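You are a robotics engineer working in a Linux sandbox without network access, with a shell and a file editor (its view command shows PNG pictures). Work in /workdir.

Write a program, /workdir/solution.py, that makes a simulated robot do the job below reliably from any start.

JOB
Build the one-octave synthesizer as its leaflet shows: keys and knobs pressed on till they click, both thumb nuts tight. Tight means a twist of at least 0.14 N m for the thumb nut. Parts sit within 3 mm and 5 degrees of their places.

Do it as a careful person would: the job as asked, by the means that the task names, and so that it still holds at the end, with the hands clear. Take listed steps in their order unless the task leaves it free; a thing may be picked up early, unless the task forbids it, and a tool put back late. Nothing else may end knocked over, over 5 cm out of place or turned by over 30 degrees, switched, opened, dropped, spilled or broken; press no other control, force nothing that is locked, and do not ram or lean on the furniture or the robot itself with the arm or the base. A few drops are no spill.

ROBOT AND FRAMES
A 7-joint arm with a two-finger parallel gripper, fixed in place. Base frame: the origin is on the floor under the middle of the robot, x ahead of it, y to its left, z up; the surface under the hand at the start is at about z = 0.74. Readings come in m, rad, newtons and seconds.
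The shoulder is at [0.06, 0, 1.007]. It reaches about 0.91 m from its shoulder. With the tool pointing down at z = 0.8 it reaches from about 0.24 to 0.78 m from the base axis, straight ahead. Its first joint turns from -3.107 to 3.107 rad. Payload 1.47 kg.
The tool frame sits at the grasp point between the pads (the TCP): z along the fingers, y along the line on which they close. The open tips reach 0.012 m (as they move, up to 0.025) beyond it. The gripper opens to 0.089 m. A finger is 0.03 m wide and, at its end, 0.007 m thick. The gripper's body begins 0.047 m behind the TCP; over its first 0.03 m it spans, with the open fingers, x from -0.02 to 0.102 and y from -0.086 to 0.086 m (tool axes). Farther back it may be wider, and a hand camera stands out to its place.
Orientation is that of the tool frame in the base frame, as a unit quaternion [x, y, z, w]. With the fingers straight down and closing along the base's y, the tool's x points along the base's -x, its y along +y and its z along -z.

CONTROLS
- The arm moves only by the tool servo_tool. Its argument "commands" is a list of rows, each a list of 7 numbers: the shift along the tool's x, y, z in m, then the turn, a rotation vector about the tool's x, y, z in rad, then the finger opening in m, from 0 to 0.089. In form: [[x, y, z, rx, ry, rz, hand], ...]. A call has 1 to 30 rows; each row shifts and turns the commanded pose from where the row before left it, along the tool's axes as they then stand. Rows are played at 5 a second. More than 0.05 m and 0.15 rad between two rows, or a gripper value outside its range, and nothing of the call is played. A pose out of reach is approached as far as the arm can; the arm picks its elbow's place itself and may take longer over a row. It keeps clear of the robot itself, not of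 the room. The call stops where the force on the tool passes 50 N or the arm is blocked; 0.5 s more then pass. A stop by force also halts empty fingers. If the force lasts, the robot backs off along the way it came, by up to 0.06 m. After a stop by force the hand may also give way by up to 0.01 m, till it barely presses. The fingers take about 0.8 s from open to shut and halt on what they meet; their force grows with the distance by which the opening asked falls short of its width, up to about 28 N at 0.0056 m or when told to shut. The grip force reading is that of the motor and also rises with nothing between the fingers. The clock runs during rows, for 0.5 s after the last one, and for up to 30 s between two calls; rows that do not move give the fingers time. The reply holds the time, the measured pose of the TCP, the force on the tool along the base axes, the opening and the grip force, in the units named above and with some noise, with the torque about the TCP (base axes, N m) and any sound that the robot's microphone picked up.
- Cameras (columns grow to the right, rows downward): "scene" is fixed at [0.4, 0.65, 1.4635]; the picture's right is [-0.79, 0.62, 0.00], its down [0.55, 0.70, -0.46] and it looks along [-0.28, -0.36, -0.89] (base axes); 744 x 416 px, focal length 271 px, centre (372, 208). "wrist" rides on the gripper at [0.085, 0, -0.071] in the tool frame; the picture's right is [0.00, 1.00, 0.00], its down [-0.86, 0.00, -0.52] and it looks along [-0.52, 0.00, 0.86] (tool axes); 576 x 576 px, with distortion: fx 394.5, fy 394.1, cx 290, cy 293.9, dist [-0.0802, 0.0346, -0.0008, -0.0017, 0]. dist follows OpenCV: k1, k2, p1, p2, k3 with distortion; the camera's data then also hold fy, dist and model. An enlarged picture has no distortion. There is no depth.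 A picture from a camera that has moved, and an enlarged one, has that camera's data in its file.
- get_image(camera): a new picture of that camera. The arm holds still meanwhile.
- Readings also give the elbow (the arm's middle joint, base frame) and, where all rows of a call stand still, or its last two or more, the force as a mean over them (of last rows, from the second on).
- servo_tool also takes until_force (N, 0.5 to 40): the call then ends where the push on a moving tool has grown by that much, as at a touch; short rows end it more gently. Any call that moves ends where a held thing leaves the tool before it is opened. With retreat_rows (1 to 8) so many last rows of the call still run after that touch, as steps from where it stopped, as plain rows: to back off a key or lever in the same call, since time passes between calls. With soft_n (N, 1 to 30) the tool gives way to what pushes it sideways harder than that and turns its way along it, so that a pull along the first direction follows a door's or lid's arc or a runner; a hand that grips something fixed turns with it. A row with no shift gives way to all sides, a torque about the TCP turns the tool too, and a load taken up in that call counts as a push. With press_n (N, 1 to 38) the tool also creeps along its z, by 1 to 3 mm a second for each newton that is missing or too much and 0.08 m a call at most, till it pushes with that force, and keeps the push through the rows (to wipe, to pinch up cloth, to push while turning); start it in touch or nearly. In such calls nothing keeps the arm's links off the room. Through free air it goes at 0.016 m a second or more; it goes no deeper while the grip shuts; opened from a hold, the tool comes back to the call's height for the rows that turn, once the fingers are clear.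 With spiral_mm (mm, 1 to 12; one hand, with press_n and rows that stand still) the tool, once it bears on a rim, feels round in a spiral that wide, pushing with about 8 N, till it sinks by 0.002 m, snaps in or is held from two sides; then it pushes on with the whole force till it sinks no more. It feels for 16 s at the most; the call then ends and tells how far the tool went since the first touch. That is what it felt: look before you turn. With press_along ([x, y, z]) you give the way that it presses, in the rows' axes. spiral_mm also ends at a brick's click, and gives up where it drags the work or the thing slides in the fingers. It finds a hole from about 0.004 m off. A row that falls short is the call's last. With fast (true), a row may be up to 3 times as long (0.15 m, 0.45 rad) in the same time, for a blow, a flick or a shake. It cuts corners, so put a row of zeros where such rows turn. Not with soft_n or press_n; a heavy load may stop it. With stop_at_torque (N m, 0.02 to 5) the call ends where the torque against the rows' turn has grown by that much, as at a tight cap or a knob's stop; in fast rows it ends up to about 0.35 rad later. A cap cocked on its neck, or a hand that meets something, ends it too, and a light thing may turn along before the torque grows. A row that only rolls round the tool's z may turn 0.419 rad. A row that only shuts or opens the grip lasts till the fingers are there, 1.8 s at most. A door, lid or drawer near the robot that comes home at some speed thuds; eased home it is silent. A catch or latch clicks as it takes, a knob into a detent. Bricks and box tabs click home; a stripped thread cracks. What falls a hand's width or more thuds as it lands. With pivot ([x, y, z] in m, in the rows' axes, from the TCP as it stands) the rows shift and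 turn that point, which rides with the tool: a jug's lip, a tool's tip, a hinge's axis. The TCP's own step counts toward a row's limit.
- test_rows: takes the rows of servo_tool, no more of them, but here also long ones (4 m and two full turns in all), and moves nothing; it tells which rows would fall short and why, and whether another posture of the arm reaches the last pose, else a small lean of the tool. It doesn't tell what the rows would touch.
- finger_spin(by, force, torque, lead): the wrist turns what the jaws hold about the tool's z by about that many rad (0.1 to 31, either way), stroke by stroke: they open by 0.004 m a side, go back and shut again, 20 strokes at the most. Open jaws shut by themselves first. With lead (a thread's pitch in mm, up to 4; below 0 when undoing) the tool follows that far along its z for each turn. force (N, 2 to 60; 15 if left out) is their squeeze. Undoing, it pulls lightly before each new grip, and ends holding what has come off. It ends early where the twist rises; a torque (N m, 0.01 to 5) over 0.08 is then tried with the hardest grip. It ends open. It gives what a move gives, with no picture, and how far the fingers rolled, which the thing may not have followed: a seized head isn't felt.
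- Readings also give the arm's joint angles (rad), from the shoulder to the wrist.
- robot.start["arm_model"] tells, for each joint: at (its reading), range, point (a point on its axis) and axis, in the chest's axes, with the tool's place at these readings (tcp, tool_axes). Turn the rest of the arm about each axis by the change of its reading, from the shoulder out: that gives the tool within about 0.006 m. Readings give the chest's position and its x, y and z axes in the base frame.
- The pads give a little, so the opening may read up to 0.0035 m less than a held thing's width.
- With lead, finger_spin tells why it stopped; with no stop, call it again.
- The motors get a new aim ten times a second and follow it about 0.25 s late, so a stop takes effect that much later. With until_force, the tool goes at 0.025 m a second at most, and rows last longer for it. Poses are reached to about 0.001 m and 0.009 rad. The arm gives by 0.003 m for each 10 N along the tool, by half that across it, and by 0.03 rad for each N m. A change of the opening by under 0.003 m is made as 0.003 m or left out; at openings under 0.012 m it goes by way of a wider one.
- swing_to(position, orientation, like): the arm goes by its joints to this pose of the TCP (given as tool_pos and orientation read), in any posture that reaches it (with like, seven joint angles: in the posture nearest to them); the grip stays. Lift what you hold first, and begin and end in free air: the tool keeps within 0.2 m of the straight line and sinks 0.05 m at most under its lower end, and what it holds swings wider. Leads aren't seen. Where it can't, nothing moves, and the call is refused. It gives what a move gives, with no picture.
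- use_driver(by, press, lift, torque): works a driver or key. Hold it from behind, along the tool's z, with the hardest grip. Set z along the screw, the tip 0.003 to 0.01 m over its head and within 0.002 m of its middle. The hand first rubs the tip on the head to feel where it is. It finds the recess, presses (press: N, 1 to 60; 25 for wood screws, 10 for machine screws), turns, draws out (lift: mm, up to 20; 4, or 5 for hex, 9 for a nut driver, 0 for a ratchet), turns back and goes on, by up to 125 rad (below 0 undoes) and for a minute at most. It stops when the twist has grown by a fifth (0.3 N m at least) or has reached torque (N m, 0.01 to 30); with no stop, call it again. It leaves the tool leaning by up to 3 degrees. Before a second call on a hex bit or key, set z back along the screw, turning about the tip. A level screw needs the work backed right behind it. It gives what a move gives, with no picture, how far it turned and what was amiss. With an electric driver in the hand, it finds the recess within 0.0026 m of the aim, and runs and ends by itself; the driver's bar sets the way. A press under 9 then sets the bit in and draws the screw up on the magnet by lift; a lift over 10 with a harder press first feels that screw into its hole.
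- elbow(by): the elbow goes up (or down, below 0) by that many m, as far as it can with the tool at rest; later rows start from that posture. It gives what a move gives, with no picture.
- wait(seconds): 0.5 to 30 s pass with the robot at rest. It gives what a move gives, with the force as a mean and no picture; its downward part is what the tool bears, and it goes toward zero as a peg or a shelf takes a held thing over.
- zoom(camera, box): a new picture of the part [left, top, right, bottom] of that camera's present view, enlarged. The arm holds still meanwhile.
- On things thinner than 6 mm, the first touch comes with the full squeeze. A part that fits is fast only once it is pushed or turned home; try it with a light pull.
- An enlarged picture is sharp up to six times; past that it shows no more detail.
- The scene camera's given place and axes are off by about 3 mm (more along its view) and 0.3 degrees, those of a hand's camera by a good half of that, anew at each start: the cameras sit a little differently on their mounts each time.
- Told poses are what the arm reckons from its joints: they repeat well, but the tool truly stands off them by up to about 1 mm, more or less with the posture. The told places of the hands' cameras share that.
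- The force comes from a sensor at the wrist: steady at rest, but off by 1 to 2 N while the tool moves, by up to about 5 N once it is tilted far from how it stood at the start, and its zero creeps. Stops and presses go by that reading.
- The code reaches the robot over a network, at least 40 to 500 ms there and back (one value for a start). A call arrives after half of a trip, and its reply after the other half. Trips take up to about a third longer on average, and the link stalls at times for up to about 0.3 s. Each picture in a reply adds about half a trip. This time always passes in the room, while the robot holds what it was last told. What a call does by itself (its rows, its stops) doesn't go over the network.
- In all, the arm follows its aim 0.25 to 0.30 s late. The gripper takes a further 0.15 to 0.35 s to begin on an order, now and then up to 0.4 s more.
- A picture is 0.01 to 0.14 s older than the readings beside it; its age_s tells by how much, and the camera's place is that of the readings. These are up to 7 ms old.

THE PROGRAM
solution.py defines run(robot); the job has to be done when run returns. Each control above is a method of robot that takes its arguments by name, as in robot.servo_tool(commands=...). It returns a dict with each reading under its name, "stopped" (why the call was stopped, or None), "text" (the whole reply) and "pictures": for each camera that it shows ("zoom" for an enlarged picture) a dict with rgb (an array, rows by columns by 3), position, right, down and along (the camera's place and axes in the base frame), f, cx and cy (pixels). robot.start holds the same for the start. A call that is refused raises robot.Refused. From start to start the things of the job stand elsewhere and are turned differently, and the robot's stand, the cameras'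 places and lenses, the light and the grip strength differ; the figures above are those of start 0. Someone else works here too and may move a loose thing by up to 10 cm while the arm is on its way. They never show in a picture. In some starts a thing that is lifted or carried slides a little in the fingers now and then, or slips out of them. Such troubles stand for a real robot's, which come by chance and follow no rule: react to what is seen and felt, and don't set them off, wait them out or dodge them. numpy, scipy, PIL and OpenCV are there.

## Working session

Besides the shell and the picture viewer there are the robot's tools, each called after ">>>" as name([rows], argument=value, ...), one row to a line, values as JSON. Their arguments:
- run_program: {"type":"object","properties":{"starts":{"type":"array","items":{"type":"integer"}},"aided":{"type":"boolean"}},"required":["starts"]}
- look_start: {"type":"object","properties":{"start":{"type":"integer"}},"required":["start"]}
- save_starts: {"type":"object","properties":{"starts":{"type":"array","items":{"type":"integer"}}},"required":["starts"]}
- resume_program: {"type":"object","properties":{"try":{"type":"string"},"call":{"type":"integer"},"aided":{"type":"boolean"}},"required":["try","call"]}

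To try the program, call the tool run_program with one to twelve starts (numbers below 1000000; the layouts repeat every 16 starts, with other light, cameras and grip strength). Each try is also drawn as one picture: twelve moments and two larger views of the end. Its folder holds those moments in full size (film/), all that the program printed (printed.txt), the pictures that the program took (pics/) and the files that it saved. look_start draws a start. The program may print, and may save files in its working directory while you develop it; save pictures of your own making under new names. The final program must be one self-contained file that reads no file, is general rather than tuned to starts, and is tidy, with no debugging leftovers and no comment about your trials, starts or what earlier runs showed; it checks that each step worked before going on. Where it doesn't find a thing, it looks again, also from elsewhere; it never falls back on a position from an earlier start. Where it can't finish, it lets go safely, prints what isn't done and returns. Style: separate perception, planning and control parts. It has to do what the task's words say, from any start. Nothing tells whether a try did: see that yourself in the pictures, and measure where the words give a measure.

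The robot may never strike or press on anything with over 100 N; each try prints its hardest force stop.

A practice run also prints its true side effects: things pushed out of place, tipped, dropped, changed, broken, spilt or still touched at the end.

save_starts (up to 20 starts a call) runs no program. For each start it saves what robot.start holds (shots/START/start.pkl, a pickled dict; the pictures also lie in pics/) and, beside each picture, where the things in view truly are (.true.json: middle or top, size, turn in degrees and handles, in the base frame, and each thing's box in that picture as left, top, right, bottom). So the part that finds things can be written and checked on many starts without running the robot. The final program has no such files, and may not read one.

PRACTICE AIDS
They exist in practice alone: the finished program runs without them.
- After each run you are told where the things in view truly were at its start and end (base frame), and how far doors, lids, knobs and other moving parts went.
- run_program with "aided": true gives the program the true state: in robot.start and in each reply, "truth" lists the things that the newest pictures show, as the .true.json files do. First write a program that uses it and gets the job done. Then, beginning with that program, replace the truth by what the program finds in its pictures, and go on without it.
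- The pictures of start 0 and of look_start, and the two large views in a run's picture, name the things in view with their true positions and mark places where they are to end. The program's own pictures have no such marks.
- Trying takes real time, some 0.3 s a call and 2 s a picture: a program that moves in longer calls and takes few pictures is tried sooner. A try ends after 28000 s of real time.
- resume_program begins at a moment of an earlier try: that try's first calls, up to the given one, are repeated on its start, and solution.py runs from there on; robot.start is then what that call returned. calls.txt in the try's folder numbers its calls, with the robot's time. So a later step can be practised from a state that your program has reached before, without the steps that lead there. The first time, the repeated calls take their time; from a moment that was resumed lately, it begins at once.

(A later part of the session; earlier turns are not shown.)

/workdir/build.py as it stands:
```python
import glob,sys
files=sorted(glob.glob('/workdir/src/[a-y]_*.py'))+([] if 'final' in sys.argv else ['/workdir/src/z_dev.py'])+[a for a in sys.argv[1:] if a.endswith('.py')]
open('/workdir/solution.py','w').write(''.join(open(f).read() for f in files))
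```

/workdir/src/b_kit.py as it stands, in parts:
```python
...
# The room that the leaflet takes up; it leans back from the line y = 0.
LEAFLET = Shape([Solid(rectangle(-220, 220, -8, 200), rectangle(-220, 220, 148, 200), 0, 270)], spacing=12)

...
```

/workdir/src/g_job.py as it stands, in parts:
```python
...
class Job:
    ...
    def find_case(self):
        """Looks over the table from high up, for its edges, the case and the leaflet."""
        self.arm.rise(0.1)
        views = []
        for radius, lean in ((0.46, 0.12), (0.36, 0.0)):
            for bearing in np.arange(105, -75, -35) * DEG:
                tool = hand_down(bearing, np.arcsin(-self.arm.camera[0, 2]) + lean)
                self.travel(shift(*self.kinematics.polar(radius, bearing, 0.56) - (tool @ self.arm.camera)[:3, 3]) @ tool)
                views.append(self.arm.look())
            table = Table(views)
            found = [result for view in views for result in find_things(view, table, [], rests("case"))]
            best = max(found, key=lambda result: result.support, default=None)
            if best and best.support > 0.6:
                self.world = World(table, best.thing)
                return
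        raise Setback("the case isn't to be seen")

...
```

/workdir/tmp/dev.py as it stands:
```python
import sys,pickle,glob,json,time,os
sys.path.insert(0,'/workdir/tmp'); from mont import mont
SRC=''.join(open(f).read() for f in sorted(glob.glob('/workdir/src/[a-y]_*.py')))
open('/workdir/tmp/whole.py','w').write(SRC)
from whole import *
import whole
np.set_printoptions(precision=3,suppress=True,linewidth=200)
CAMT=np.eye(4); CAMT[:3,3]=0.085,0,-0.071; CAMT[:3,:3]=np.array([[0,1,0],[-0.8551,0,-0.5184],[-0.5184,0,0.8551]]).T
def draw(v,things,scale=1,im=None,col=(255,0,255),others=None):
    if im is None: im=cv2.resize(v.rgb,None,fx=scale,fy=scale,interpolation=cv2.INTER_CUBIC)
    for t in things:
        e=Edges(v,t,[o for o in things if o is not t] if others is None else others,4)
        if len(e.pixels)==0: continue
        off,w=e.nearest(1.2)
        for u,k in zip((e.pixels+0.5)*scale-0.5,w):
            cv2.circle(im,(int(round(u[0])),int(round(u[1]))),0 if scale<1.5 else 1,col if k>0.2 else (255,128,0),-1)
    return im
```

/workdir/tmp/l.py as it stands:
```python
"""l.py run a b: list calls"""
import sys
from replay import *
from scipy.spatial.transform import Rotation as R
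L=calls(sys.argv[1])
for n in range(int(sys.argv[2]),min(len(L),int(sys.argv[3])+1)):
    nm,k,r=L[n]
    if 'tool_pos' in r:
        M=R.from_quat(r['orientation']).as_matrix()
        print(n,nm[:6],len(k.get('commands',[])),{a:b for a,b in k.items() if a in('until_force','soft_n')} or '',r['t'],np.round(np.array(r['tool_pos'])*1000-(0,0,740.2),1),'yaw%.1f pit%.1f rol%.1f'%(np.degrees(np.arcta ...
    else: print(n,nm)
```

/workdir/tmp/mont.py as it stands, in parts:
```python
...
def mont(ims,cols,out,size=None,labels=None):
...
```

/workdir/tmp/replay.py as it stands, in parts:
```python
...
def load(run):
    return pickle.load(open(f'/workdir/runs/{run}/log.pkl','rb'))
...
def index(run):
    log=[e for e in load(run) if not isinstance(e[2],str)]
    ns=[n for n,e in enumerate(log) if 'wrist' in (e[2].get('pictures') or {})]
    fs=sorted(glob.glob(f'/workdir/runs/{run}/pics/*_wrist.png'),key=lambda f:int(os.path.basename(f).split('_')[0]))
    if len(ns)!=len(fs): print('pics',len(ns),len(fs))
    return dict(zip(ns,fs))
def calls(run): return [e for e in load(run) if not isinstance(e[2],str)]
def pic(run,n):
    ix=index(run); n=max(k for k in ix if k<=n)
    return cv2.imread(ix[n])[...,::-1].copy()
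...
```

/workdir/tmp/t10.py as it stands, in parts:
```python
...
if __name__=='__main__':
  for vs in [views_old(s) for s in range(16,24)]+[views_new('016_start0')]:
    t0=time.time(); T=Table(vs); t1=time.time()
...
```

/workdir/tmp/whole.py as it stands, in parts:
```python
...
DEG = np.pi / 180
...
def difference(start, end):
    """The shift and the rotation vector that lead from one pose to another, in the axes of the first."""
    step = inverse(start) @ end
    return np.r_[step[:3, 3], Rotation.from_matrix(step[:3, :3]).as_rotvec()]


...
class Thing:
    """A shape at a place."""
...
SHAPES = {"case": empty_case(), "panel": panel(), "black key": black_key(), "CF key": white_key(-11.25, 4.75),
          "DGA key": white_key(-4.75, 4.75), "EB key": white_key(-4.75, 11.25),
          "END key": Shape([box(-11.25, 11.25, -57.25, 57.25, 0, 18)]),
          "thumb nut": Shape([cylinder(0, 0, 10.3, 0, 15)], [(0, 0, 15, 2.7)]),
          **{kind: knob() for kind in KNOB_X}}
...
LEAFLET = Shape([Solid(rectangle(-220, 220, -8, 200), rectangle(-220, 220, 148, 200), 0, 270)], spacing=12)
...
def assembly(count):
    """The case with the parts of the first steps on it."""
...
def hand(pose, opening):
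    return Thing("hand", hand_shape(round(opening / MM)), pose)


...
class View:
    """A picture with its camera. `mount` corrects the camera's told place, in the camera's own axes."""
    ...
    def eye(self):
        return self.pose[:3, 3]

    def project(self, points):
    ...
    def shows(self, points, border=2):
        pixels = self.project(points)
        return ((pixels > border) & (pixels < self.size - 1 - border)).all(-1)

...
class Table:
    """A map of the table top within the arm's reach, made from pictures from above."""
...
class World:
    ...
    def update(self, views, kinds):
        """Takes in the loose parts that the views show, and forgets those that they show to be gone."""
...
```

View /workdir/tmp/m.png

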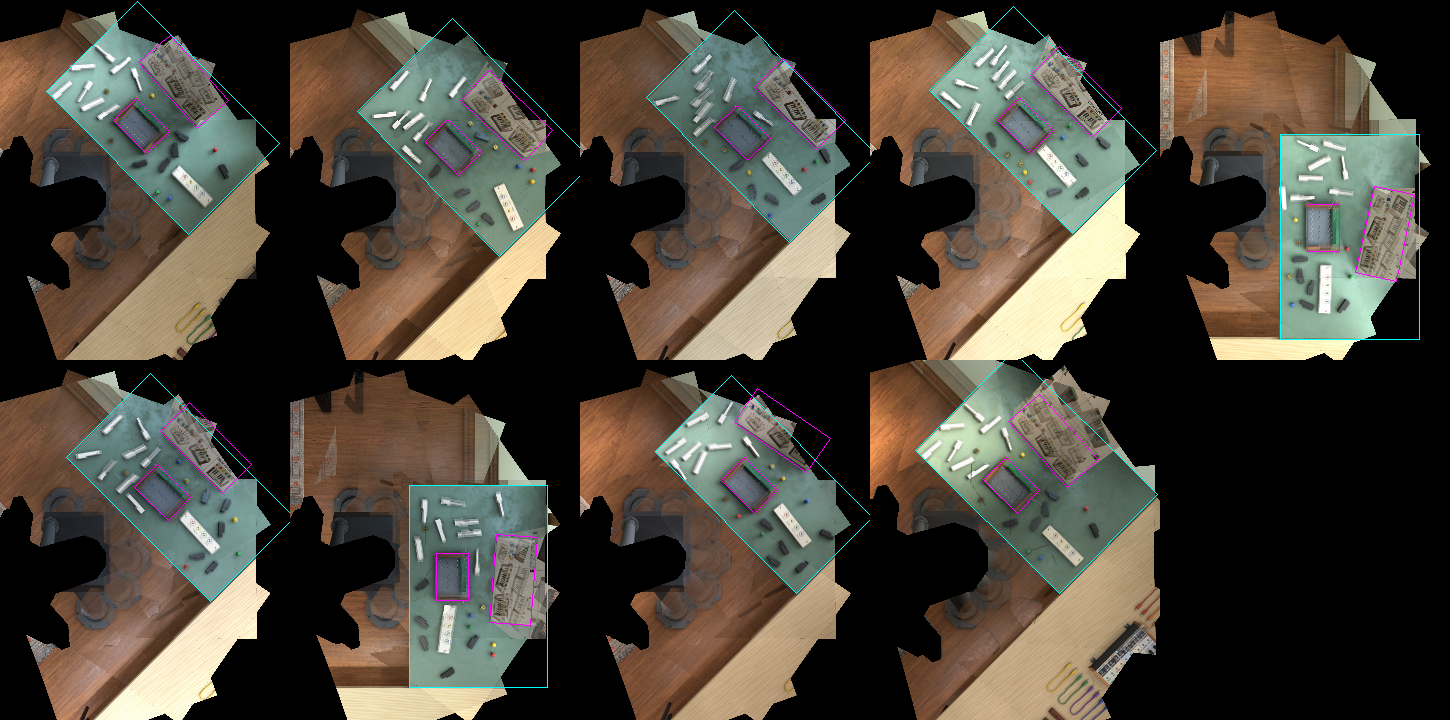

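```bash
cd /workdir && sed -i 's/rectangle(-220, 220, -8, 200), rectangle(-220, 220, 148, 200)/rectangle(-222, 222, -14, 200), rectangle(-222, 222, 142, 200)/' src/b_kit.py && sed -i 's/for radius, lean in ((0.46, 0.12), (0.36, 0.0)):/for radius, lean in ((0.46, 0.15), (0.36, 0.0)):/' src/g_job.py && python3 build.py
```

```text
(no output)
```

>>> run_program(starts=[0,1,2,4], aided=true)

```text
start 0: the program ran to its end; ended at 1912 s after 1041 calls; force stops 0; side effects: none; picture: runs/017_start0/film.png
truly, at the start (base frame, m): knob panel middle [0.607, 0.066, 0.746], turned -45.0 degrees; black piano key middle [0.47, 0.176, 0.746], turned 155.0 degrees; black piano key middle [0.521, 0.247, 0.746], turned -167.0 degrees; black piano key middle [0.554, 0.316, 0.746], turned -115.0 degrees; black piano key middle [0.768, 0.143, 0.746], turned 33.0 degrees; black piano key middle [0.348, 0.176, 0.746], turned -66.0 degrees; white cf piano key middle [0.062, 0.656, 0.749], turned -86.0 degrees; white dga piano key middle [0.071, 0.537, 0.749], turned 149.0 degrees; white eb piano key middle [0.188, 0.439, 0.749], turned -56.0 degrees; white cf piano key middle [-0.038, 0.544, 0.749], turned -50.0 degrees; white dga piano key middle [0.169, 0.725, 0.749], turned 49.0 degrees; white dga piano key middle [0.333, 0.592, 0.749], turned -160.0 degrees; white eb piano key middle [0.249, 0.668, 0.749], turned -51.0 degrees; white end piano key middle [0.111, 0.474, 0.749], turned -65.0 degrees; thumb nut middle [0.205, 0.294, 0.747], turned -45.0 degrees; thumb nut middle [0.182, 0.538, 0.747], turned -133.0 degrees
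truly, at the end (base frame, m): knob panel middle [0.39, 0.405, 0.781], turned -46.0 degrees; black piano key middle [0.375, 0.357, 0.77], turned -46.0 degrees; black piano key middle [0.326, 0.407, 0.77], turned -45.0 degrees; black piano key middle [0.358, 0.373, 0.77], turned -46.0 degrees; black piano key middle [0.391, 0.34, 0.77], turned -46.0 degrees; black piano key middle [0.309, 0.424, 0.77], turned -46.0 degrees; white cf piano key middle [0.285, 0.417, 0.765], turned -46.0 degrees; white dga piano key middle [0.351, 0.35, 0.765], turned -46.0 degrees; white eb piano key middle [0.318, 0.383, 0.765], turned -46.0 degrees; white cf piano key middle [0.335, 0.367, 0.765], turned -46.0 degrees; white dga piano key middle [0.367, 0.333, 0.765], turned -46.0 degrees; white dga piano key middle [0.302, 0.4, 0.765], turned -46.0 degrees; white eb piano key middle [0.384, 0.316, 0.765], turned -46.0 degrees; white end piano key middle [0.4, 0.299, 0.765], turned -46.0 degrees; thumb nut middle [0.407, 0.599, 0.747], turned 37.0 degrees; thumb nut middle [0.31, 0.478, 0.796], turned 162.0 degrees
 nut isn't where it was seen | left thumb nut: the left thumb nut doesn't go on | left thumb nut: the thumb nut isn't where it was seen | left thumb nut: the left thumb nut doesn't get tight | Not done: left thumb nut, right thumb nut, red knob, yellow knob, green knob, blue knob | cpu 100.307062152

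start 1: the program ran to its end; ended at 1090 s after 814 calls; force stops 0; side effects: none; picture: runs/017_start1/film.png
truly, at the start (base frame, m): knob panel middle [0.735, -0.035, 0.746], turned 115.0 degrees; black piano key middle [0.636, -0.094, 0.746], turned 57.0 degrees; black piano key middle [0.563, -0.035, 0.746], turned -45.0 degrees; black piano key middle [0.604, 0.315, 0.746], turned 77.0 degrees; black piano key middle [0.372, 0.141, 0.746], turned -29.0 degrees; black piano key middle [0.508, 0.038, 0.746], turned 117.0 degrees; white cf piano key middle [0.48, 0.557, 0.749], turned -40.0 degrees; white dga piano key middle [0.202, 0.401, 0.749], turned -44.0 degrees; white eb piano key middle [0.257, 0.226, 0.749], turned -131.0 degrees; white cf piano key middle [0.118, 0.423, 0.749], turned 95.0 degrees; white dga piano key middle [0.323, 0.544, 0.749], turned -25.0 degrees; white dga piano key middle [0.308, 0.341, 0.749], turned -42.0 degrees; white eb piano key middle [0.19, 0.593, 0.749], turned -40.0 degrees; white end piano key middle [0.261, 0.391, 0.749], turned -52.0 degrees; thumb nut middle [0.668, 0.261, 0.747], turned -157.0 degrees; thumb nut middle [0.545, 0.379, 0.747], turned 178.0 degrees
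truly, at the end (base frame, m): knob panel middle [0.735, -0.035, 0.746], turned 115.0 degrees; black piano key middle [0.481, 0.249, 0.77], turned -45.0 degrees; black piano key middle [0.464, 0.266, 0.77], turned -45.0 degrees; black piano key middle [0.497, 0.233, 0.77], turned -45.0 degrees; black piano key middle [0.414, 0.316, 0.77], turned -45.0 degrees; black piano key middle [0.431, 0.299, 0.77], turned -45.0 degrees; white cf piano key middle [0.391, 0.309, 0.765], turned -45.0 degrees; white dga piano key middle [0.457, 0.242, 0.765], turned -45.0 degrees; white eb piano key middle [0.424, 0.276, 0.765], turned -45.0 degrees; white cf piano key middle [0.44, 0.259, 0.765], turned -45.0 degrees; white dga piano key middle [0.474, 0.226, 0.765], turned -45.0 degrees; white dga piano key middle [0.407, 0.292, 0.765], turned -45.0 degrees; white eb piano key middle [0.49, 0.209, 0.765], turned -45.0 degrees; white end piano key middle [0.507, 0.192, 0.765], turned -45.0 degrees; thumb nut middle [0.668, 0.261, 0.747], turned -157.0 degrees; thumb nut middle [0.545, 0.379, 0.747], turned 178.0 degrees
panel: the panel isn't where it was seen | panel: the panel isn't where it was seen | panel: the panel isn't where it was seen | panel: the panel isn't where it was seen | Not done: panel, left thumb nut, right thumb nut, red knob, yellow knob, green knob, blue knob | cpu 76.037776993

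start 2: the program ran to its end; ended at 1249 s after 663 calls; force stops 0; side effects: none; picture: runs/017_start2/film.png
truly, at the start (base frame, m): knob panel middle [0.654, 0.128, 0.746], turned -48.0 degrees; black piano key middle [0.838, -0.001, 0.746], turned -48.0 degrees; black piano key middle [0.435, 0.163, 0.746], turned -50.0 degrees; black piano key middle [0.87, 0.218, 0.746], turned 36.0 degrees; black piano key middle [0.608, 0.001, 0.746], turned 65.0 degrees; black piano key middle [0.512, 0.04, 0.746], turned 22.0 degrees; white cf piano key middle [0.397, 0.542, 0.749], turned -23.0 degrees; white dga piano key middle [0.256, 0.505, 0.749], turned -47.0 degrees; white eb piano key middle [0.265, 0.366, 0.749], turned -46.0 degrees; white cf piano key middle [0.08, 0.492, 0.749], turned -77.0 degrees; white dga piano key middle [0.271, 0.587, 0.749], turned -41.0 degrees; white dga piano key middle [0.561, 0.399, 0.749], turned -126.0 degrees; white eb piano key middle [0.254, 0.671, 0.749], turned -45.0 degrees; white end piano key middle [0.257, 0.437, 0.749], turned -39.0 degrees; thumb nut middle [0.373, 0.25, 0.747], turned 139.0 degrees; thumb nut middle [0.276, 0.285, 0.747], turned -86.0 degrees
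truly, at the end (base frame, m): knob panel middle [0.654, 0.128, 0.746], turned -48.0 degrees; black piano key middle [0.481, 0.32, 0.77], turned -45.0 degrees; black piano key middle [0.414, 0.387, 0.77], turned -45.0 degrees; black piano key middle [0.87, 0.218, 0.746], turned 36.0 degrees; black piano key middle [0.464, 0.337, 0.77], turned -45.0 degrees; black piano key middle [0.431, 0.37, 0.77], turned -45.0 degrees; white cf piano key middle [0.397, 0.542, 0.749], turned -23.0 degrees; white dga piano key middle [0.256, 0.505, 0.749], turned -47.0 degrees; white eb piano key middle [0.265, 0.366, 0.749], turned -46.0 degrees; white cf piano key middle [0.08, 0.492, 0.749], turned -77.0 degrees; white dga piano key middle [0.271, 0.587, 0.749], turned -41.0 degrees; white dga piano key middle [0.561, 0.399, 0.749], turned -126.0 degrees; white eb piano key middle [0.254, 0.671, 0.749], turned -45.0 degrees; white end piano key middle [0.257, 0.437, 0.749], turned -39.0 degrees; thumb nut middle [0.373, 0.25, 0.747], turned 139.0 degrees; thumb nut middle [0.276, 0.285, 0.747], turned -86.0 degrees
Not done: black key 5, white key 1 (C), white key 2 (D), white key 3 (E), white key 4 (F), white key 5 (G), wh | cpu 353.462909983

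start 4: the program ran to its end; ended at 1716 s after 1308 calls; force stops 0; side effects: none; picture: runs/017_start4/film.png
truly, at the start (base frame, m): knob panel middle [0.471, -0.444, 0.746], turned -92.0 degrees; black piano key middle [0.38, -0.525, 0.746], turned -108.0 degrees; black piano key middle [0.346, -0.383, 0.746], turned -162.0 degrees; black piano key middle [0.348, -0.297, 0.746], turned 102.0 degrees; black piano key middle [0.399, -0.438, 0.746], turned 176.0 degrees; black piano key middle [0.562, -0.531, 0.746], turned -30.0 degrees; white cf piano key middle [0.264, 0.007, 0.749], turned -176.0 degrees; white dga piano key middle [0.384, 0.269, 0.749], turned 66.0 degrees; white eb piano key middle [0.36, 0.009, 0.749], turned -87.0 degrees; white cf piano key middle [0.401, 0.104, 0.749], turned -92.0 degrees; white dga piano key middle [0.564, 0.157, 0.749], turned 10.0 degrees; white dga piano key middle [0.55, 0.033, 0.749], turned -98.0 degrees; white eb piano key middle [0.516, 0.266, 0.749], turned -105.0 degrees; white end piano key middle [0.443, 0.18, 0.749], turned 119.0 degrees; thumb nut middle [0.34, -0.217, 0.747], turned 142.0 degrees; thumb nut middle [0.296, -0.384, 0.747], turned 132.0 degrees
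truly, at the end (base frame, m): knob panel middle [0.511, -0.14, 0.781], turned -91.0 degrees; black piano key middle [0.466, -0.164, 0.77], turned -90.0 degrees; black piano key middle [0.466, -0.093, 0.77], turned -90.0 degrees; black piano key middle [0.466, -0.07, 0.77], turned -90.0 degrees; black piano key middle [0.466, -0.14, 0.77], turned -90.0 degrees; black piano key middle [0.466, -0.187, 0.77], turned -90.0 degrees; white cf piano key middle [0.445, -0.128, 0.765], turned -90.0 degrees; white dga piano key middle [0.445, -0.175, 0.765], turned -90.0 degrees; white eb piano key middle [0.445, -0.105, 0.765], turned -90.0 degrees; white cf piano key middle [0.445, -0.058, 0.765], turned -90.0 degrees; white dga piano key middle [0.445, -0.152, 0.765], turned -90.0 degrees; white dga piano key middle [0.445, -0.081, 0.765], turned -90.0 degrees; white eb piano key middle [0.445, -0.199, 0.765], turned -90.0 degrees; white end piano key middle [0.445, -0.222, 0.765], turned -90.0 degrees; thumb nut middle [0.539, -0.036, 0.794], turned -145.0 degrees; thumb nut middle [0.605, -0.081, 0.75], turned 108.0 degrees
 thumb nut doesn't get tight | left thumb nut: the left thumb nut doesn't go on | left thumb nut: the thumb nut isn't where it was seen | left thumb nut: the thumb nut isn't where it was seen | Not done: left thumb nut, right thumb nut, red knob, yellow knob, green knob, blue knob | cpu 97.229366688
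```

```bash
cd /workdir; for d in runs/017_*; do echo == $d; grep -vE "^ " $d/out.txt | cut -c1-130 | uniq -c; done
```

```text
== runs/017_start0
      2 left thumb nut: the left thumb nut doesn't get tight
      3 left thumb nut: the thumb nut isn't where it was seen
      1 left thumb nut: the left thumb nut doesn't go on
      1 left thumb nut: the thumb nut isn't where it was seen
      1 left thumb nut: the left thumb nut doesn't get tight
      1 Not done: left thumb nut, right thumb nut, red knob, yellow knob, green knob, blue knob
      1 cpu 100.307062152
== runs/017_start1
      1 white key 4 (F): the white key 4 (F) doesn't go on
      1 white key 8 (C): the END key slipped out of the fingers
     14 panel: the panel isn't where it was seen
      1 Not done: panel, left thumb nut, right thumb nut, red knob, yellow knob, green knob, blue knob
      1 cpu 76.037776993
== runs/017_start2
      1 Not done: black key 5, white key 1 (C), white key 2 (D), white key 3 (E), white key 4 (F), white key 5 (G), white key 6 (A), white
      1 cpu 353.462909983
== runs/017_start4
      2 black key 2: the black key isn't where it was seen
      1 left thumb nut: the left thumb nut doesn't get tight
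      1 left thumb nut: the left thumb nut doesn't go on
      1 left thumb nut: the thumb nut isn't where it was seen
      1 left thumb nut: the left thumb nut doesn't go on
      1 left thumb nut: the left thumb nut doesn't get tight
      1 left thumb nut: the left thumb nut doesn't go on
      2 left thumb nut: the thumb nut isn't where it was seen
      1 Not done: left thumb nut, right thumb nut, red knob, yellow knob, green knob, blue knob
      1 cpu 97.229366688
```

```bash
cd /workdir && sed -n '/lower_into_place .* left thumb nut/,$p' runs/017_start0/out.txt | head -42 | cut -c1-140; sed -n '/lower_into_place .* left thumb nut/,$p' runs/017_start4/out.txt | head -20 | cut -c1-140; grep -A2 "pick.*panel" runs/017_start1/out.txt | head -8 | cut -c1-140
```

```text
  lower_into_place #655 left thumb nut
    fit #659 see_held thumb nut s0.88 mm[0. 0. 0.] deg[-0. -0. -0.]
    fit #659 see_held thumb nut s0.91 mm[-1.2  0.   1.5] deg[-0.  -0.9 -0. ]
    fit #659 see_case case s0.80 mm[0.6 0.6 0.1] deg[ 0.   0.  -0.1]
    fit #662 see_held thumb nut s0.91 mm[ 0. -0.  0.] deg[-0. -0.  0.]
    fit #662 see_held thumb nut s0.91 mm[-0.9 -0.   1.1] deg[-0.  -0.8  0. ]
    fit #662 see_case case s0.82 mm[ 0.2 -0.2  0.2] deg[0. 0. 0.]
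      #664 servo_tool t1098.2 z83.1 F[0.8, -0.1, -0.1] w0.0199 stopped in row 12: the force on the tool chan 
    fit #668 see_held thumb nut s0.94 mm[0. 0. 0.] deg[ 0.  0. -0.]
    fit #668 see_held thumb nut s0.84 mm[-0.3  0.   0.4] deg[ 0.   0.3 -0. ]
    DEV at thumb nut [0.4 0.6 1.5] [-6.9  2.3 30.1] under 49.8
  tighten #668 left thumb nut
      #669 finger_spin t1134.3 z85.8 F[0.1, -0.1, 1.0] w0.0 the grip shut on nothing 
      #670 finger_spin t1155.3 z86.8 F[-0.1, -0.5, -0.2] w0.0 the grip shut on nothing 
      #671 finger_spin t1157.7 z86.8 F[0.0, -0.4, -0.2] w0.0 the jaws are shut, and hold nothing 
      #672 finger_spin t1160.1 z86.8 F[-0.2, -0.6, -0.3] w0.0 the jaws are shut, and hold nothing 
      #673 finger_spin t1162.4 z86.8 F[0.0, -0.4, -0.1] w0.0 the jaws are shut, and hold nothing 
      #674 finger_spin t1164.8 z86.8 F[0.0, -0.5, -0.3] w0.0 the jaws are shut, and hold nothing 
left thumb nut: the left thumb nut doesn't get tight
  recover #675  
  pick #675 <thumb nut [181.7 537.8 747.7] up[0. 0. 1.] y90.0> <w20.6 o37 c0.00 r0>
    fit #679 inspect thumb nut s0.90 mm[0.1 0.1 0. ] deg[0. 0. 0.]
    fit #685 see_held thumb nut s0.75 mm[ 0.1  0.3 -0.1] deg[ 0.  -0.3  0. ]
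    fit #685 see_held thumb nut s1.00 mm[-6.6  0.   5.9] deg[ 0.  -6.9  0. ]
  lower_into_place #685 left thumb nut
    fit #691 see_held thumb nut s0.85 mm[-0. -0. -0.] deg[ 0. -0.  0.]
    fit #691 see_held thumb nut s0.88 mm[-0.5 -0.   0.5] deg[ 0.  -0.8  0. ]
    fit #691 see_case case s0.81 mm[-0.4  0.3 -0.1] deg[ 0.  0. -0.]
    fit #694 see_held thumb nut s0.85 mm[-0. -0. -0.] deg[-0. -0.  0.]
    fit #694 see_held thumb nut s0.88 mm[-0.4 -0.   0.4] deg[-0.  -0.7  0. ]
    fit #694 see_case case s0.77 mm[ 0.1 -0.2  0. ] deg[0. 0. 0.]
      #696 servo_tool t1195.9 z87.3 F[-0.3, -0.5, -0.2] w0.0203 stopped in row 12: the force on the tool chan 
      #698 servo_tool t1199.3 z87.3 F[-0.2, -0.5, -0.2] w0.0203 stopped in row 4: the force on the tool chang 
      #700 servo_tool t1202.8 z87.3 F[-0.1, -0.5, -0.2] w0.0203 stopped in row 4: the force on the tool chang 
    fit #703 see_held thumb nut s0.88 mm[0. 0. 0.] deg[-0.  0. -0.]
    fit #703 see_held thumb nut s0.91 mm[-0.3  0.   0.4] deg[ 0.  -0.1 -0. ]
    DEV at thumb nut [-0.6  0.   4.8] [-6.7  0.3 -0.1] under 53.0
  tighten #703 left thumb nut
      #704 finger_spin t1227.2 z85.9 F[-0.6, -0.8, 0.3] w0.0 the grip shut on nothing 
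      #705 finger_spin t1229.5 z85.9 F[-0.4, -0.9, 0.2] w0.0 the jaws are shut, and hold nothing 
      #706 finger_spin t1231.8 z85.9 F[-0.4, -0.7, 0.1] w0.0 the jaws are shut, and hold nothing 
      #707 finger_spin t1234.2 z85.9 F[-0.5, -0.8, 0.2] w0.0 the jaws are shut, and hold nothing 
  lower_into_place #668 left thumb nut
    fit #672 see_held thumb nut s0.85 mm[-0.  0. -0.] deg[-0. -0. -0.]
    fit #672 see_held thumb nut s0.86 mm[-0.4  0.   0.3] deg[-0.  -0.7 -0. ]
    fit #672 see_case case s0.85 mm[0.2 0.5 0.2] deg[ 0.   0.  -0.1]
    fit #675 see_held thumb nut s0.82 mm[-0.  0. -0.] deg[-0. -0. -0.]
    fit #675 see_held thumb nut s0.83 mm[-0.5 -0.   0.5] deg[ 0.  -0.5  0. ]
    fit #675 see_case case s0.84 mm[-0.   0.1 -0.1] deg[ 0.  0. -0.]
    fit #679 see_held thumb nut s0.88 mm[0. 0. 0.] deg[-0.  0. -0.]
    fit #679 see_held thumb nut s0.85 mm[ 0.1  0.  -0.1] deg[-0.   0.6 -0. ]
    DEV at thumb nut [0.  0.8 1.7] [ -4.6   7.5 119.8] under 50.0
  tighten #679 left thumb nut
      #680 finger_spin t979.6 z86.1 F[0.2, 0.3, 0.6] w0.0 the grip shut on nothing 
      #681 finger_spin t981.8 z86.0 F[0.3, 0.2, 0.5] w0.0 the jaws are shut, and hold nothing 
      #682 finger_spin t983.9 z86.0 F[0.2, 0.2, 0.7] w0.0 the jaws are shut, and hold nothing 
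      #683 finger_spin t986.1 z86.0 F[0.4, 0.2, 0.6] w0.0 the jaws are shut, and hold nothing 
      #684 finger_spin t988.2 z86.0 F[0.4, 0.3, 0.5] w0.0 the jaws are shut, and hold nothing 
      #685 finger_spin t990.4 z86.0 F[0.2, 0.3, 0.7] w0.0 the jaws are shut, and hold nothing 
left thumb nut: the left thumb nut doesn't get tight
  recover #686  
  pick #686 <thumb nut [ 312.6 -316.3  747.7] up[0. 0. 1.] y90.0> <w20.6 o37 c0.00 r0>
  pick #701 <panel [735.1 -37.5 746.2] up[0. 0. 1.] y-155.7> <w56.0 o72 c0.00 r0>
    fit #705 inspect panel s0.45 mm[-2.2  3.9  0. ] deg[ 0.   0.  -0.1]
panel: the panel isn't where it was seen
--
  pick #709 <panel [735.7 -35.3 746.2] up[0. 0. 1.] y-155.7> <w56.0 o72 c0.00 r0>
    fit #713 inspect panel s0.42 mm[-3.2  2.3  0. ] deg[ 0.   0.  -0.2]
panel: the panel isn't where it was seen
--
```

```bash
cd /workdir && cat > tmp/d.py <<'E'
"""helpers round dump.pkl"""
from dev import *
import replay as R
def dump(run): return pickle.load(open(f'/workdir/runs/{run}/dump.pkl','rb'))
_N={len(assembly(i).solids):i for i in range(21)}
def T(t):
    k,ns,pose,dr=t
    return Thing(k,assembly(_N.get(ns,0)) if k=='case' else LEAFLET if k=='leaflet' else SHAPES[k],pose)
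@cache
def _calls(run): return R.calls(run)
def V(run,d):
    v=View(dict(_calls(run)[d['n']][2]['pictures']['wrist'],rgb=R.pic(run,d['n'])),d['mount']); v.hand=hand(d['hand'],d['opening']); v.n=d['n']; return v
def table(run):
    t=Table.__new__(Table); t.__dict__.update([d for d in dump(run) if d['who']=='table'][0]['table']); return t
def crop(v,things,c=None,half=None,size=480,g=1.0,others=None):
    if half is None: half,c=288,(288,288)
    s=size/(2*half); im=cv2.resize(v.rgb,None,fx=s,fy=s,interpolation=cv2.INTER_CUBIC); im=np.uint8(255*(im/255.)**g)
    im=draw(v,things,s,im,others=others); c=np.clip(np.int32(c),half,576-half)
    x,y=int((c[0]-half)*s),int((c[1]-half)*s); return im[y:y+size,x:x+size]
if __name__=='__main__':
    # d.py size half run:n:who[:k] ...
    size,half=int(sys.argv[1]),int(sys.argv[2]); ims=[]; labs=[]
    for a in sys.argv[3:]:
        run,n,who,*k=a.split(':'); ds=[d for d in dump(run) if d['n']==int(n) and d['who']==who]; d=ds[int(k[0]) if k else 0]
        v=V(run,d['view']); t=T(d['out']); ims.append(crop(v,[t],v.project(t.centre),half,size,others=[T(o) for o in d['others']])); labs.append(f"{n} {who} {d['support']:.2f}")
    mont(ims,min(len(ims),max(1,1500//size)),'tmp/m.png',None,labs)
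E
python3 tmp/d.py 480 60 017_start0:685:see_held:0 017_start0:685:see_held:1 017_start0:679:inspect && cp tmp/m.png tmp/m2.png && python3 tmp/d.py 576 288 017_start1:705:inspect 017_start1:713:inspect
```

```text
(no output)
```

View /workdir/tmp/m2.png

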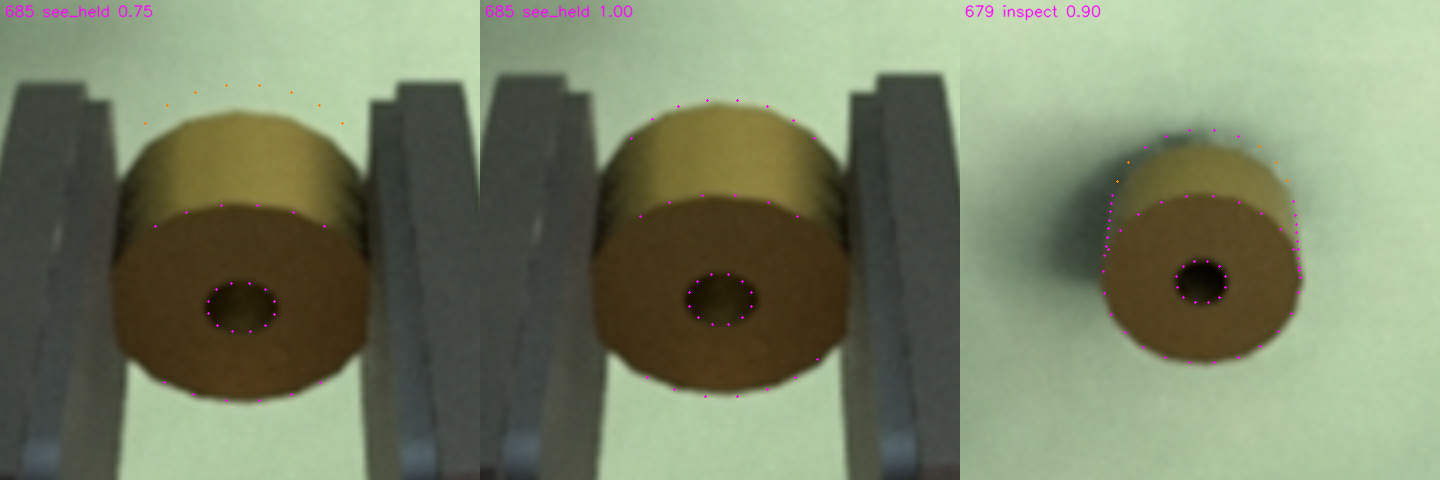

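View /workdir/tmp/m.png

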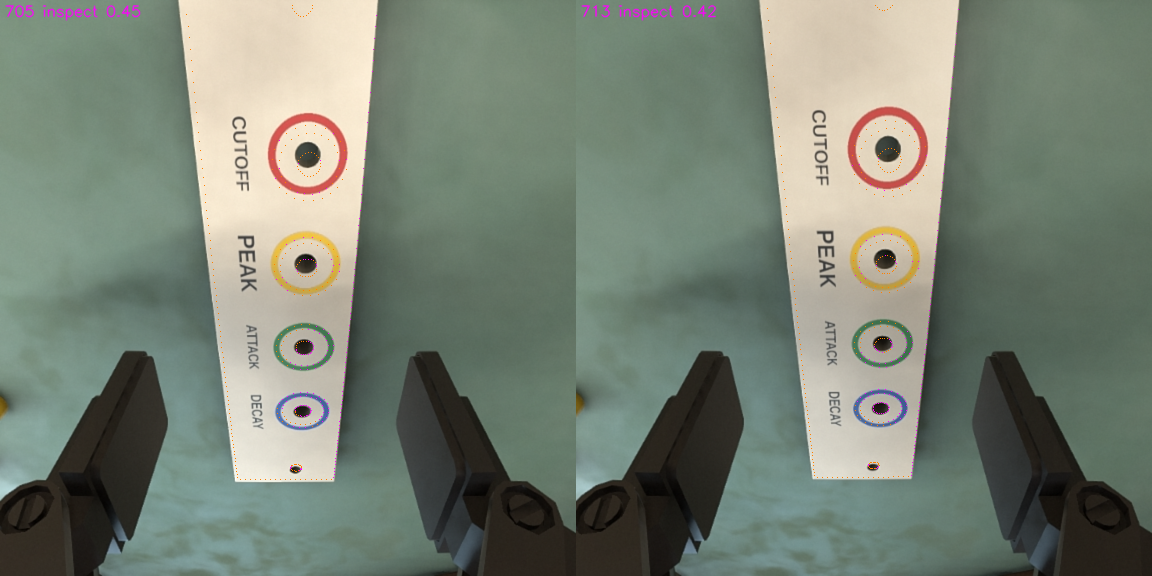

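```bash
cd /workdir && grep -E "inspect|calibrate" runs/017_start1/out.txt | cut -c1-100 | head -34; python3 tmp/l.py 017_start1 701 705; python3 - <<'E'
import sys; sys.path.insert(0,'/workdir/tmp')
from d import *
L=R.calls('017_start1')
print([t for t in L[705][2]['truth'] if 'panel' in t['name']], [t for t in L[4][2]['truth']+L[7][2]['truth']+L[10][2]['truth'] if 'nut' in t['name']][:1])
print([t for t in R.calls('017_start0')[10][2]['truth'] if 'panel' in t['name'] or 'nut' in t['name']])
d=[d for d in dump('017_start1') if d['n']==705][0]; print(difference(np.eye(4),d['view']['mount'])*1000, d['thing'][2][:3,3], L[705][2]['pictures'])
E
```

```text
  calibrate_camera #19
    fit #37 calibrate case s0.89 mm[ 1.  -0.4  3.4] deg[ 0.   0.  -0.1]
    fit #37 calibrate case s0.52 mm[ 4.6 -4.7 -0.5] deg[-0.1 -0.  -0.6]
    fit #37 calibrate case s0.85 mm[ 2.6 -4.7  3.9] deg[-0.1  0.  -0.1]
    fit #37 calibrate case s0.86 mm[2.1 0.6 3.6] deg[-0.1  0.1 -0.2]
    fit #37 calibrate case s0.52 mm[ 5.   2.9 -0.3] deg[ 0.  -0.1  0. ]
    fit #37 calibrate case s0.54 mm[ 6.8 -1.2  0.6] deg[ 0.1  0.  -0. ]
    fit #76 inspect black key s0.84 mm[-2.5  2.1 -0. ] deg[-0.  -0.  -0.4]
    fit #99 inspect black key s0.94 mm[ 0.7  1.2 -0. ] deg[ 0.   0.  -1.1]
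    fit #128 inspect black key s0.84 mm[ 3.4 -1.2  0. ] deg[-0. -0.  0.]
    fit #146 inspect black key s0.92 mm[ 0.6 -1.9  0. ] deg[ 0.   0.  -0.8]
    fit #175 inspect black key s0.83 mm[-1.9 -1.6  0. ] deg[-0.   0.  -0.4]
    fit #193 inspect black key s0.88 mm[2.4 0.1 0. ] deg[ 0.   0.  -1.1]
    fit #222 inspect black key s0.78 mm[-1.4 -2.6  0. ] deg[-0.  -0.  -0.9]
    fit #242 inspect black key s0.96 mm[0.2 0.4 0. ] deg[ 0.   0.  -1.2]
    fit #272 inspect black key s0.89 mm[ 0.4 -4.9  0. ] deg[-0.   0.  -0.3]
    fit #289 inspect black key s0.82 mm[-0.3 -1.1  0. ] deg[-0.   0.  -0.5]
    fit #309 inspect black key s0.96 mm[-2.1 -0.2 -0. ] deg[0.  0.  0.1]
    fit #342 inspect CF key s0.88 mm[ 1.2 -0.7  0. ] deg[0. 0. 0.]
    fit #373 inspect DGA key s0.90 mm[-0.9 -1.3  0. ] deg[ 0.   0.  -0.1]
    fit #402 inspect EB key s0.86 mm[-1.4  1.2  0. ] deg[ 0.   0.  -0.2]
    fit #431 inspect CF key s0.89 mm[ 2.8 -1.8  0. ] deg[ 0.   0.  -0.1]
    fit #530 inspect CF key s0.87 mm[2.9 0.4 0. ] deg[0.  0.  0.2]
    fit #561 inspect DGA key s0.90 mm[1.1 1.  0. ] deg[ 0.  0. -0.]
    fit #592 inspect DGA key s0.90 mm[-0.7 -0.5  0. ] deg[0. 0. 0.]
    fit #623 inspect EB key s0.85 mm[-1.2 -5.   0. ] deg[ 0.   0.  -0.1]
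    fit #652 inspect END key s0.85 mm[1.1 0.9 0. ] deg[ 0.   0.  -0.1]
    fit #655 inspect END key s0.65 mm[-3.3 -2.8  0. ] deg[0.  0.  0.1]
    fit #671 inspect END key s0.88 mm[ 2.6 -1.   0. ] deg[ 0.   0.  -0.1]
    fit #674 inspect END key s0.67 mm[-0.1 -0.   0. ] deg[0.  0.  0.1]
    fit #705 inspect panel s0.45 mm[-2.2  3.9  0. ] deg[ 0.   0.  -0.1]
    fit #713 inspect panel s0.42 mm[-3.2  2.3  0. ] deg[ 0.   0.  -0.2]
    fit #721 inspect panel s0.44 mm[-3.1  1.4 -0. ] deg[ 0.   0.  -0.1]
    fit #729 inspect panel s0.41 mm[-3.   3.6 -0. ] deg[ 0.   0.  -0.2]
701 servo_ 2  941.3 [484.1 170.2  97.6] yaw45.2 pit-0.2 rol-0.2 [0.3, -0.2, -0.1] 0.0   
702 servo_ 1  943.2 [484.2 170.1  97.6] yaw45.0 pit-0.2 rol-0.2 [0.2, -0.2, -0.3] 0.0715   
703 swing_ 0  945.9 [735.4 -38.2  77.8] yaw-65.8 pit0.2 rol0.1 [0.0, 0.4, -0.5] 0.0715   
704 wait 0  946.9 [735.1 -37.7  77.7] yaw-65.7 pit0.2 rol0.1 [-0.3, 0.0, -0.6] 0.0715   
705 get_image
[{'name': 'knob panel', 'centre': [0.735, -0.035, 0.746], 'size': [0.235, 0.056, 0.012], 'yaw': 115.0, 'tilt': 0, 'foot_top_z': [0.74, 0.752]}] [{'name': 'thumb nut', 'centre': [0.668, 0.261, 0.747], 'size': [0.021, 0.02, 0.015], 'yaw': -157.0, 'tilt': 0, 'foot_top_z': [0.74, 0.755]}]
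[{'name': 'knob panel', 'centre': [0.607, 0.066, 0.746], 'size': [0.235, 0.056, 0.012], 'yaw': -45.0, 'tilt': 0, 'foot_top_z': [0.74, 0.752]}, {'name': 'thumb nut', 'centre': [0.205, 0.294, 0.747], 'size': [0.021, 0.02, 0.015], 'yaw': -45.0, 'tilt': 0, 'foot_top_z': [0.74, 0.755]}, {'name': 'thumb nut', 'centre': [0.182, 0.538, 0.747], 'size': [0.021, 0.02, 0.015], 'yaw': -133.0, 'tilt': 0, 'foot_top_z': [0.74, 0.755]}]
[ 2.72  -0.047 -0.792  3.089  0.893  0.328] [ 0.735 -0.037  0.74 ] {'wrist': {'position': array([ 0.77 , -0.115,  0.89 ]), 'right': array([-0.912, -0.41 ,  0.003]), 'down': array([-0.351,  0.783,  0.514]), 'along': array([-0.213,  0.468, -0.858]), 'f': 394.5, 'cx': 290.0, 'cy': 293.9, 'fy': 394.1, 'dist': array([-0.08 ,  0.035, -0.001, -0.002,  0.   ]), 'model': 'radial', 'age_s': 0.121}}
```

```bash
cd /workdir && cat > tmp/t11.py <<'E'
from d import *
c=[]
for run in ('017_start0','017_start2','017_start4','016_start0'):
    L=R.calls(run)
    for n in R.index(run):
        p=L[n][2]['pictures']['wrist']; v=View(dict(p,rgb=np.zeros((576,576,3),np.uint8)),np.eye(4))
        for t in L[n][2].get('truth',[]):
            if 'nut' in t['name']:
                P=np.array(t['centre']); r=v.eye-P; el=np.arcsin(r[2]/np.linalg.norm(r)); u=v.project(P)
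                if v.shows(P,20) and el<0.55 and (u[1]<340 or abs(u[0]-290)<60): c.append((np.linalg.norm(r),run,n,u,el,t['tilt']))
c.sort(key=lambda x:x[0]); ims=[]
for d,run,n,u,el,tl in c[:8]:
    print(round(d,3),run,n,round(el/DEG),tl); ims.append(cv2.resize(cv2.getRectSubPix(R.pic(run,n),(70,70),tuple(map(float,u))),(350,350),interpolation=cv2.INTER_CUBIC))
mont(ims,4,'tmp/m.png')
print({t['name']:t['size'] for e in R.calls('017_start0') for t in e[2].get('truth',[])})
E
python3 tmp/t11.py
```

```text
0.179 017_start4 975 27 0
0.186 017_start4 969 31 0
0.233 017_start2 75 18 0
0.245 017_start2 200 31 0
0.246 017_start2 282 31 0
0.247 017_start4 354 31 0
0.251 017_start2 69 20 0
0.278 016_start0 178 28 0
{'knob panel': [0.235, 0.056, 0.012], 'black piano key': [0.012, 0.072, 0.028], 'white cf piano key': [0.022, 0.115, 0.018], 'white dga piano key': [0.022, 0.115, 0.018], 'white eb piano key': [0.022, 0.115, 0.018], 'white end piano key': [0.022, 0.115, 0.018], 'thumb nut': [0.021, 0.02, 0.015]}
```

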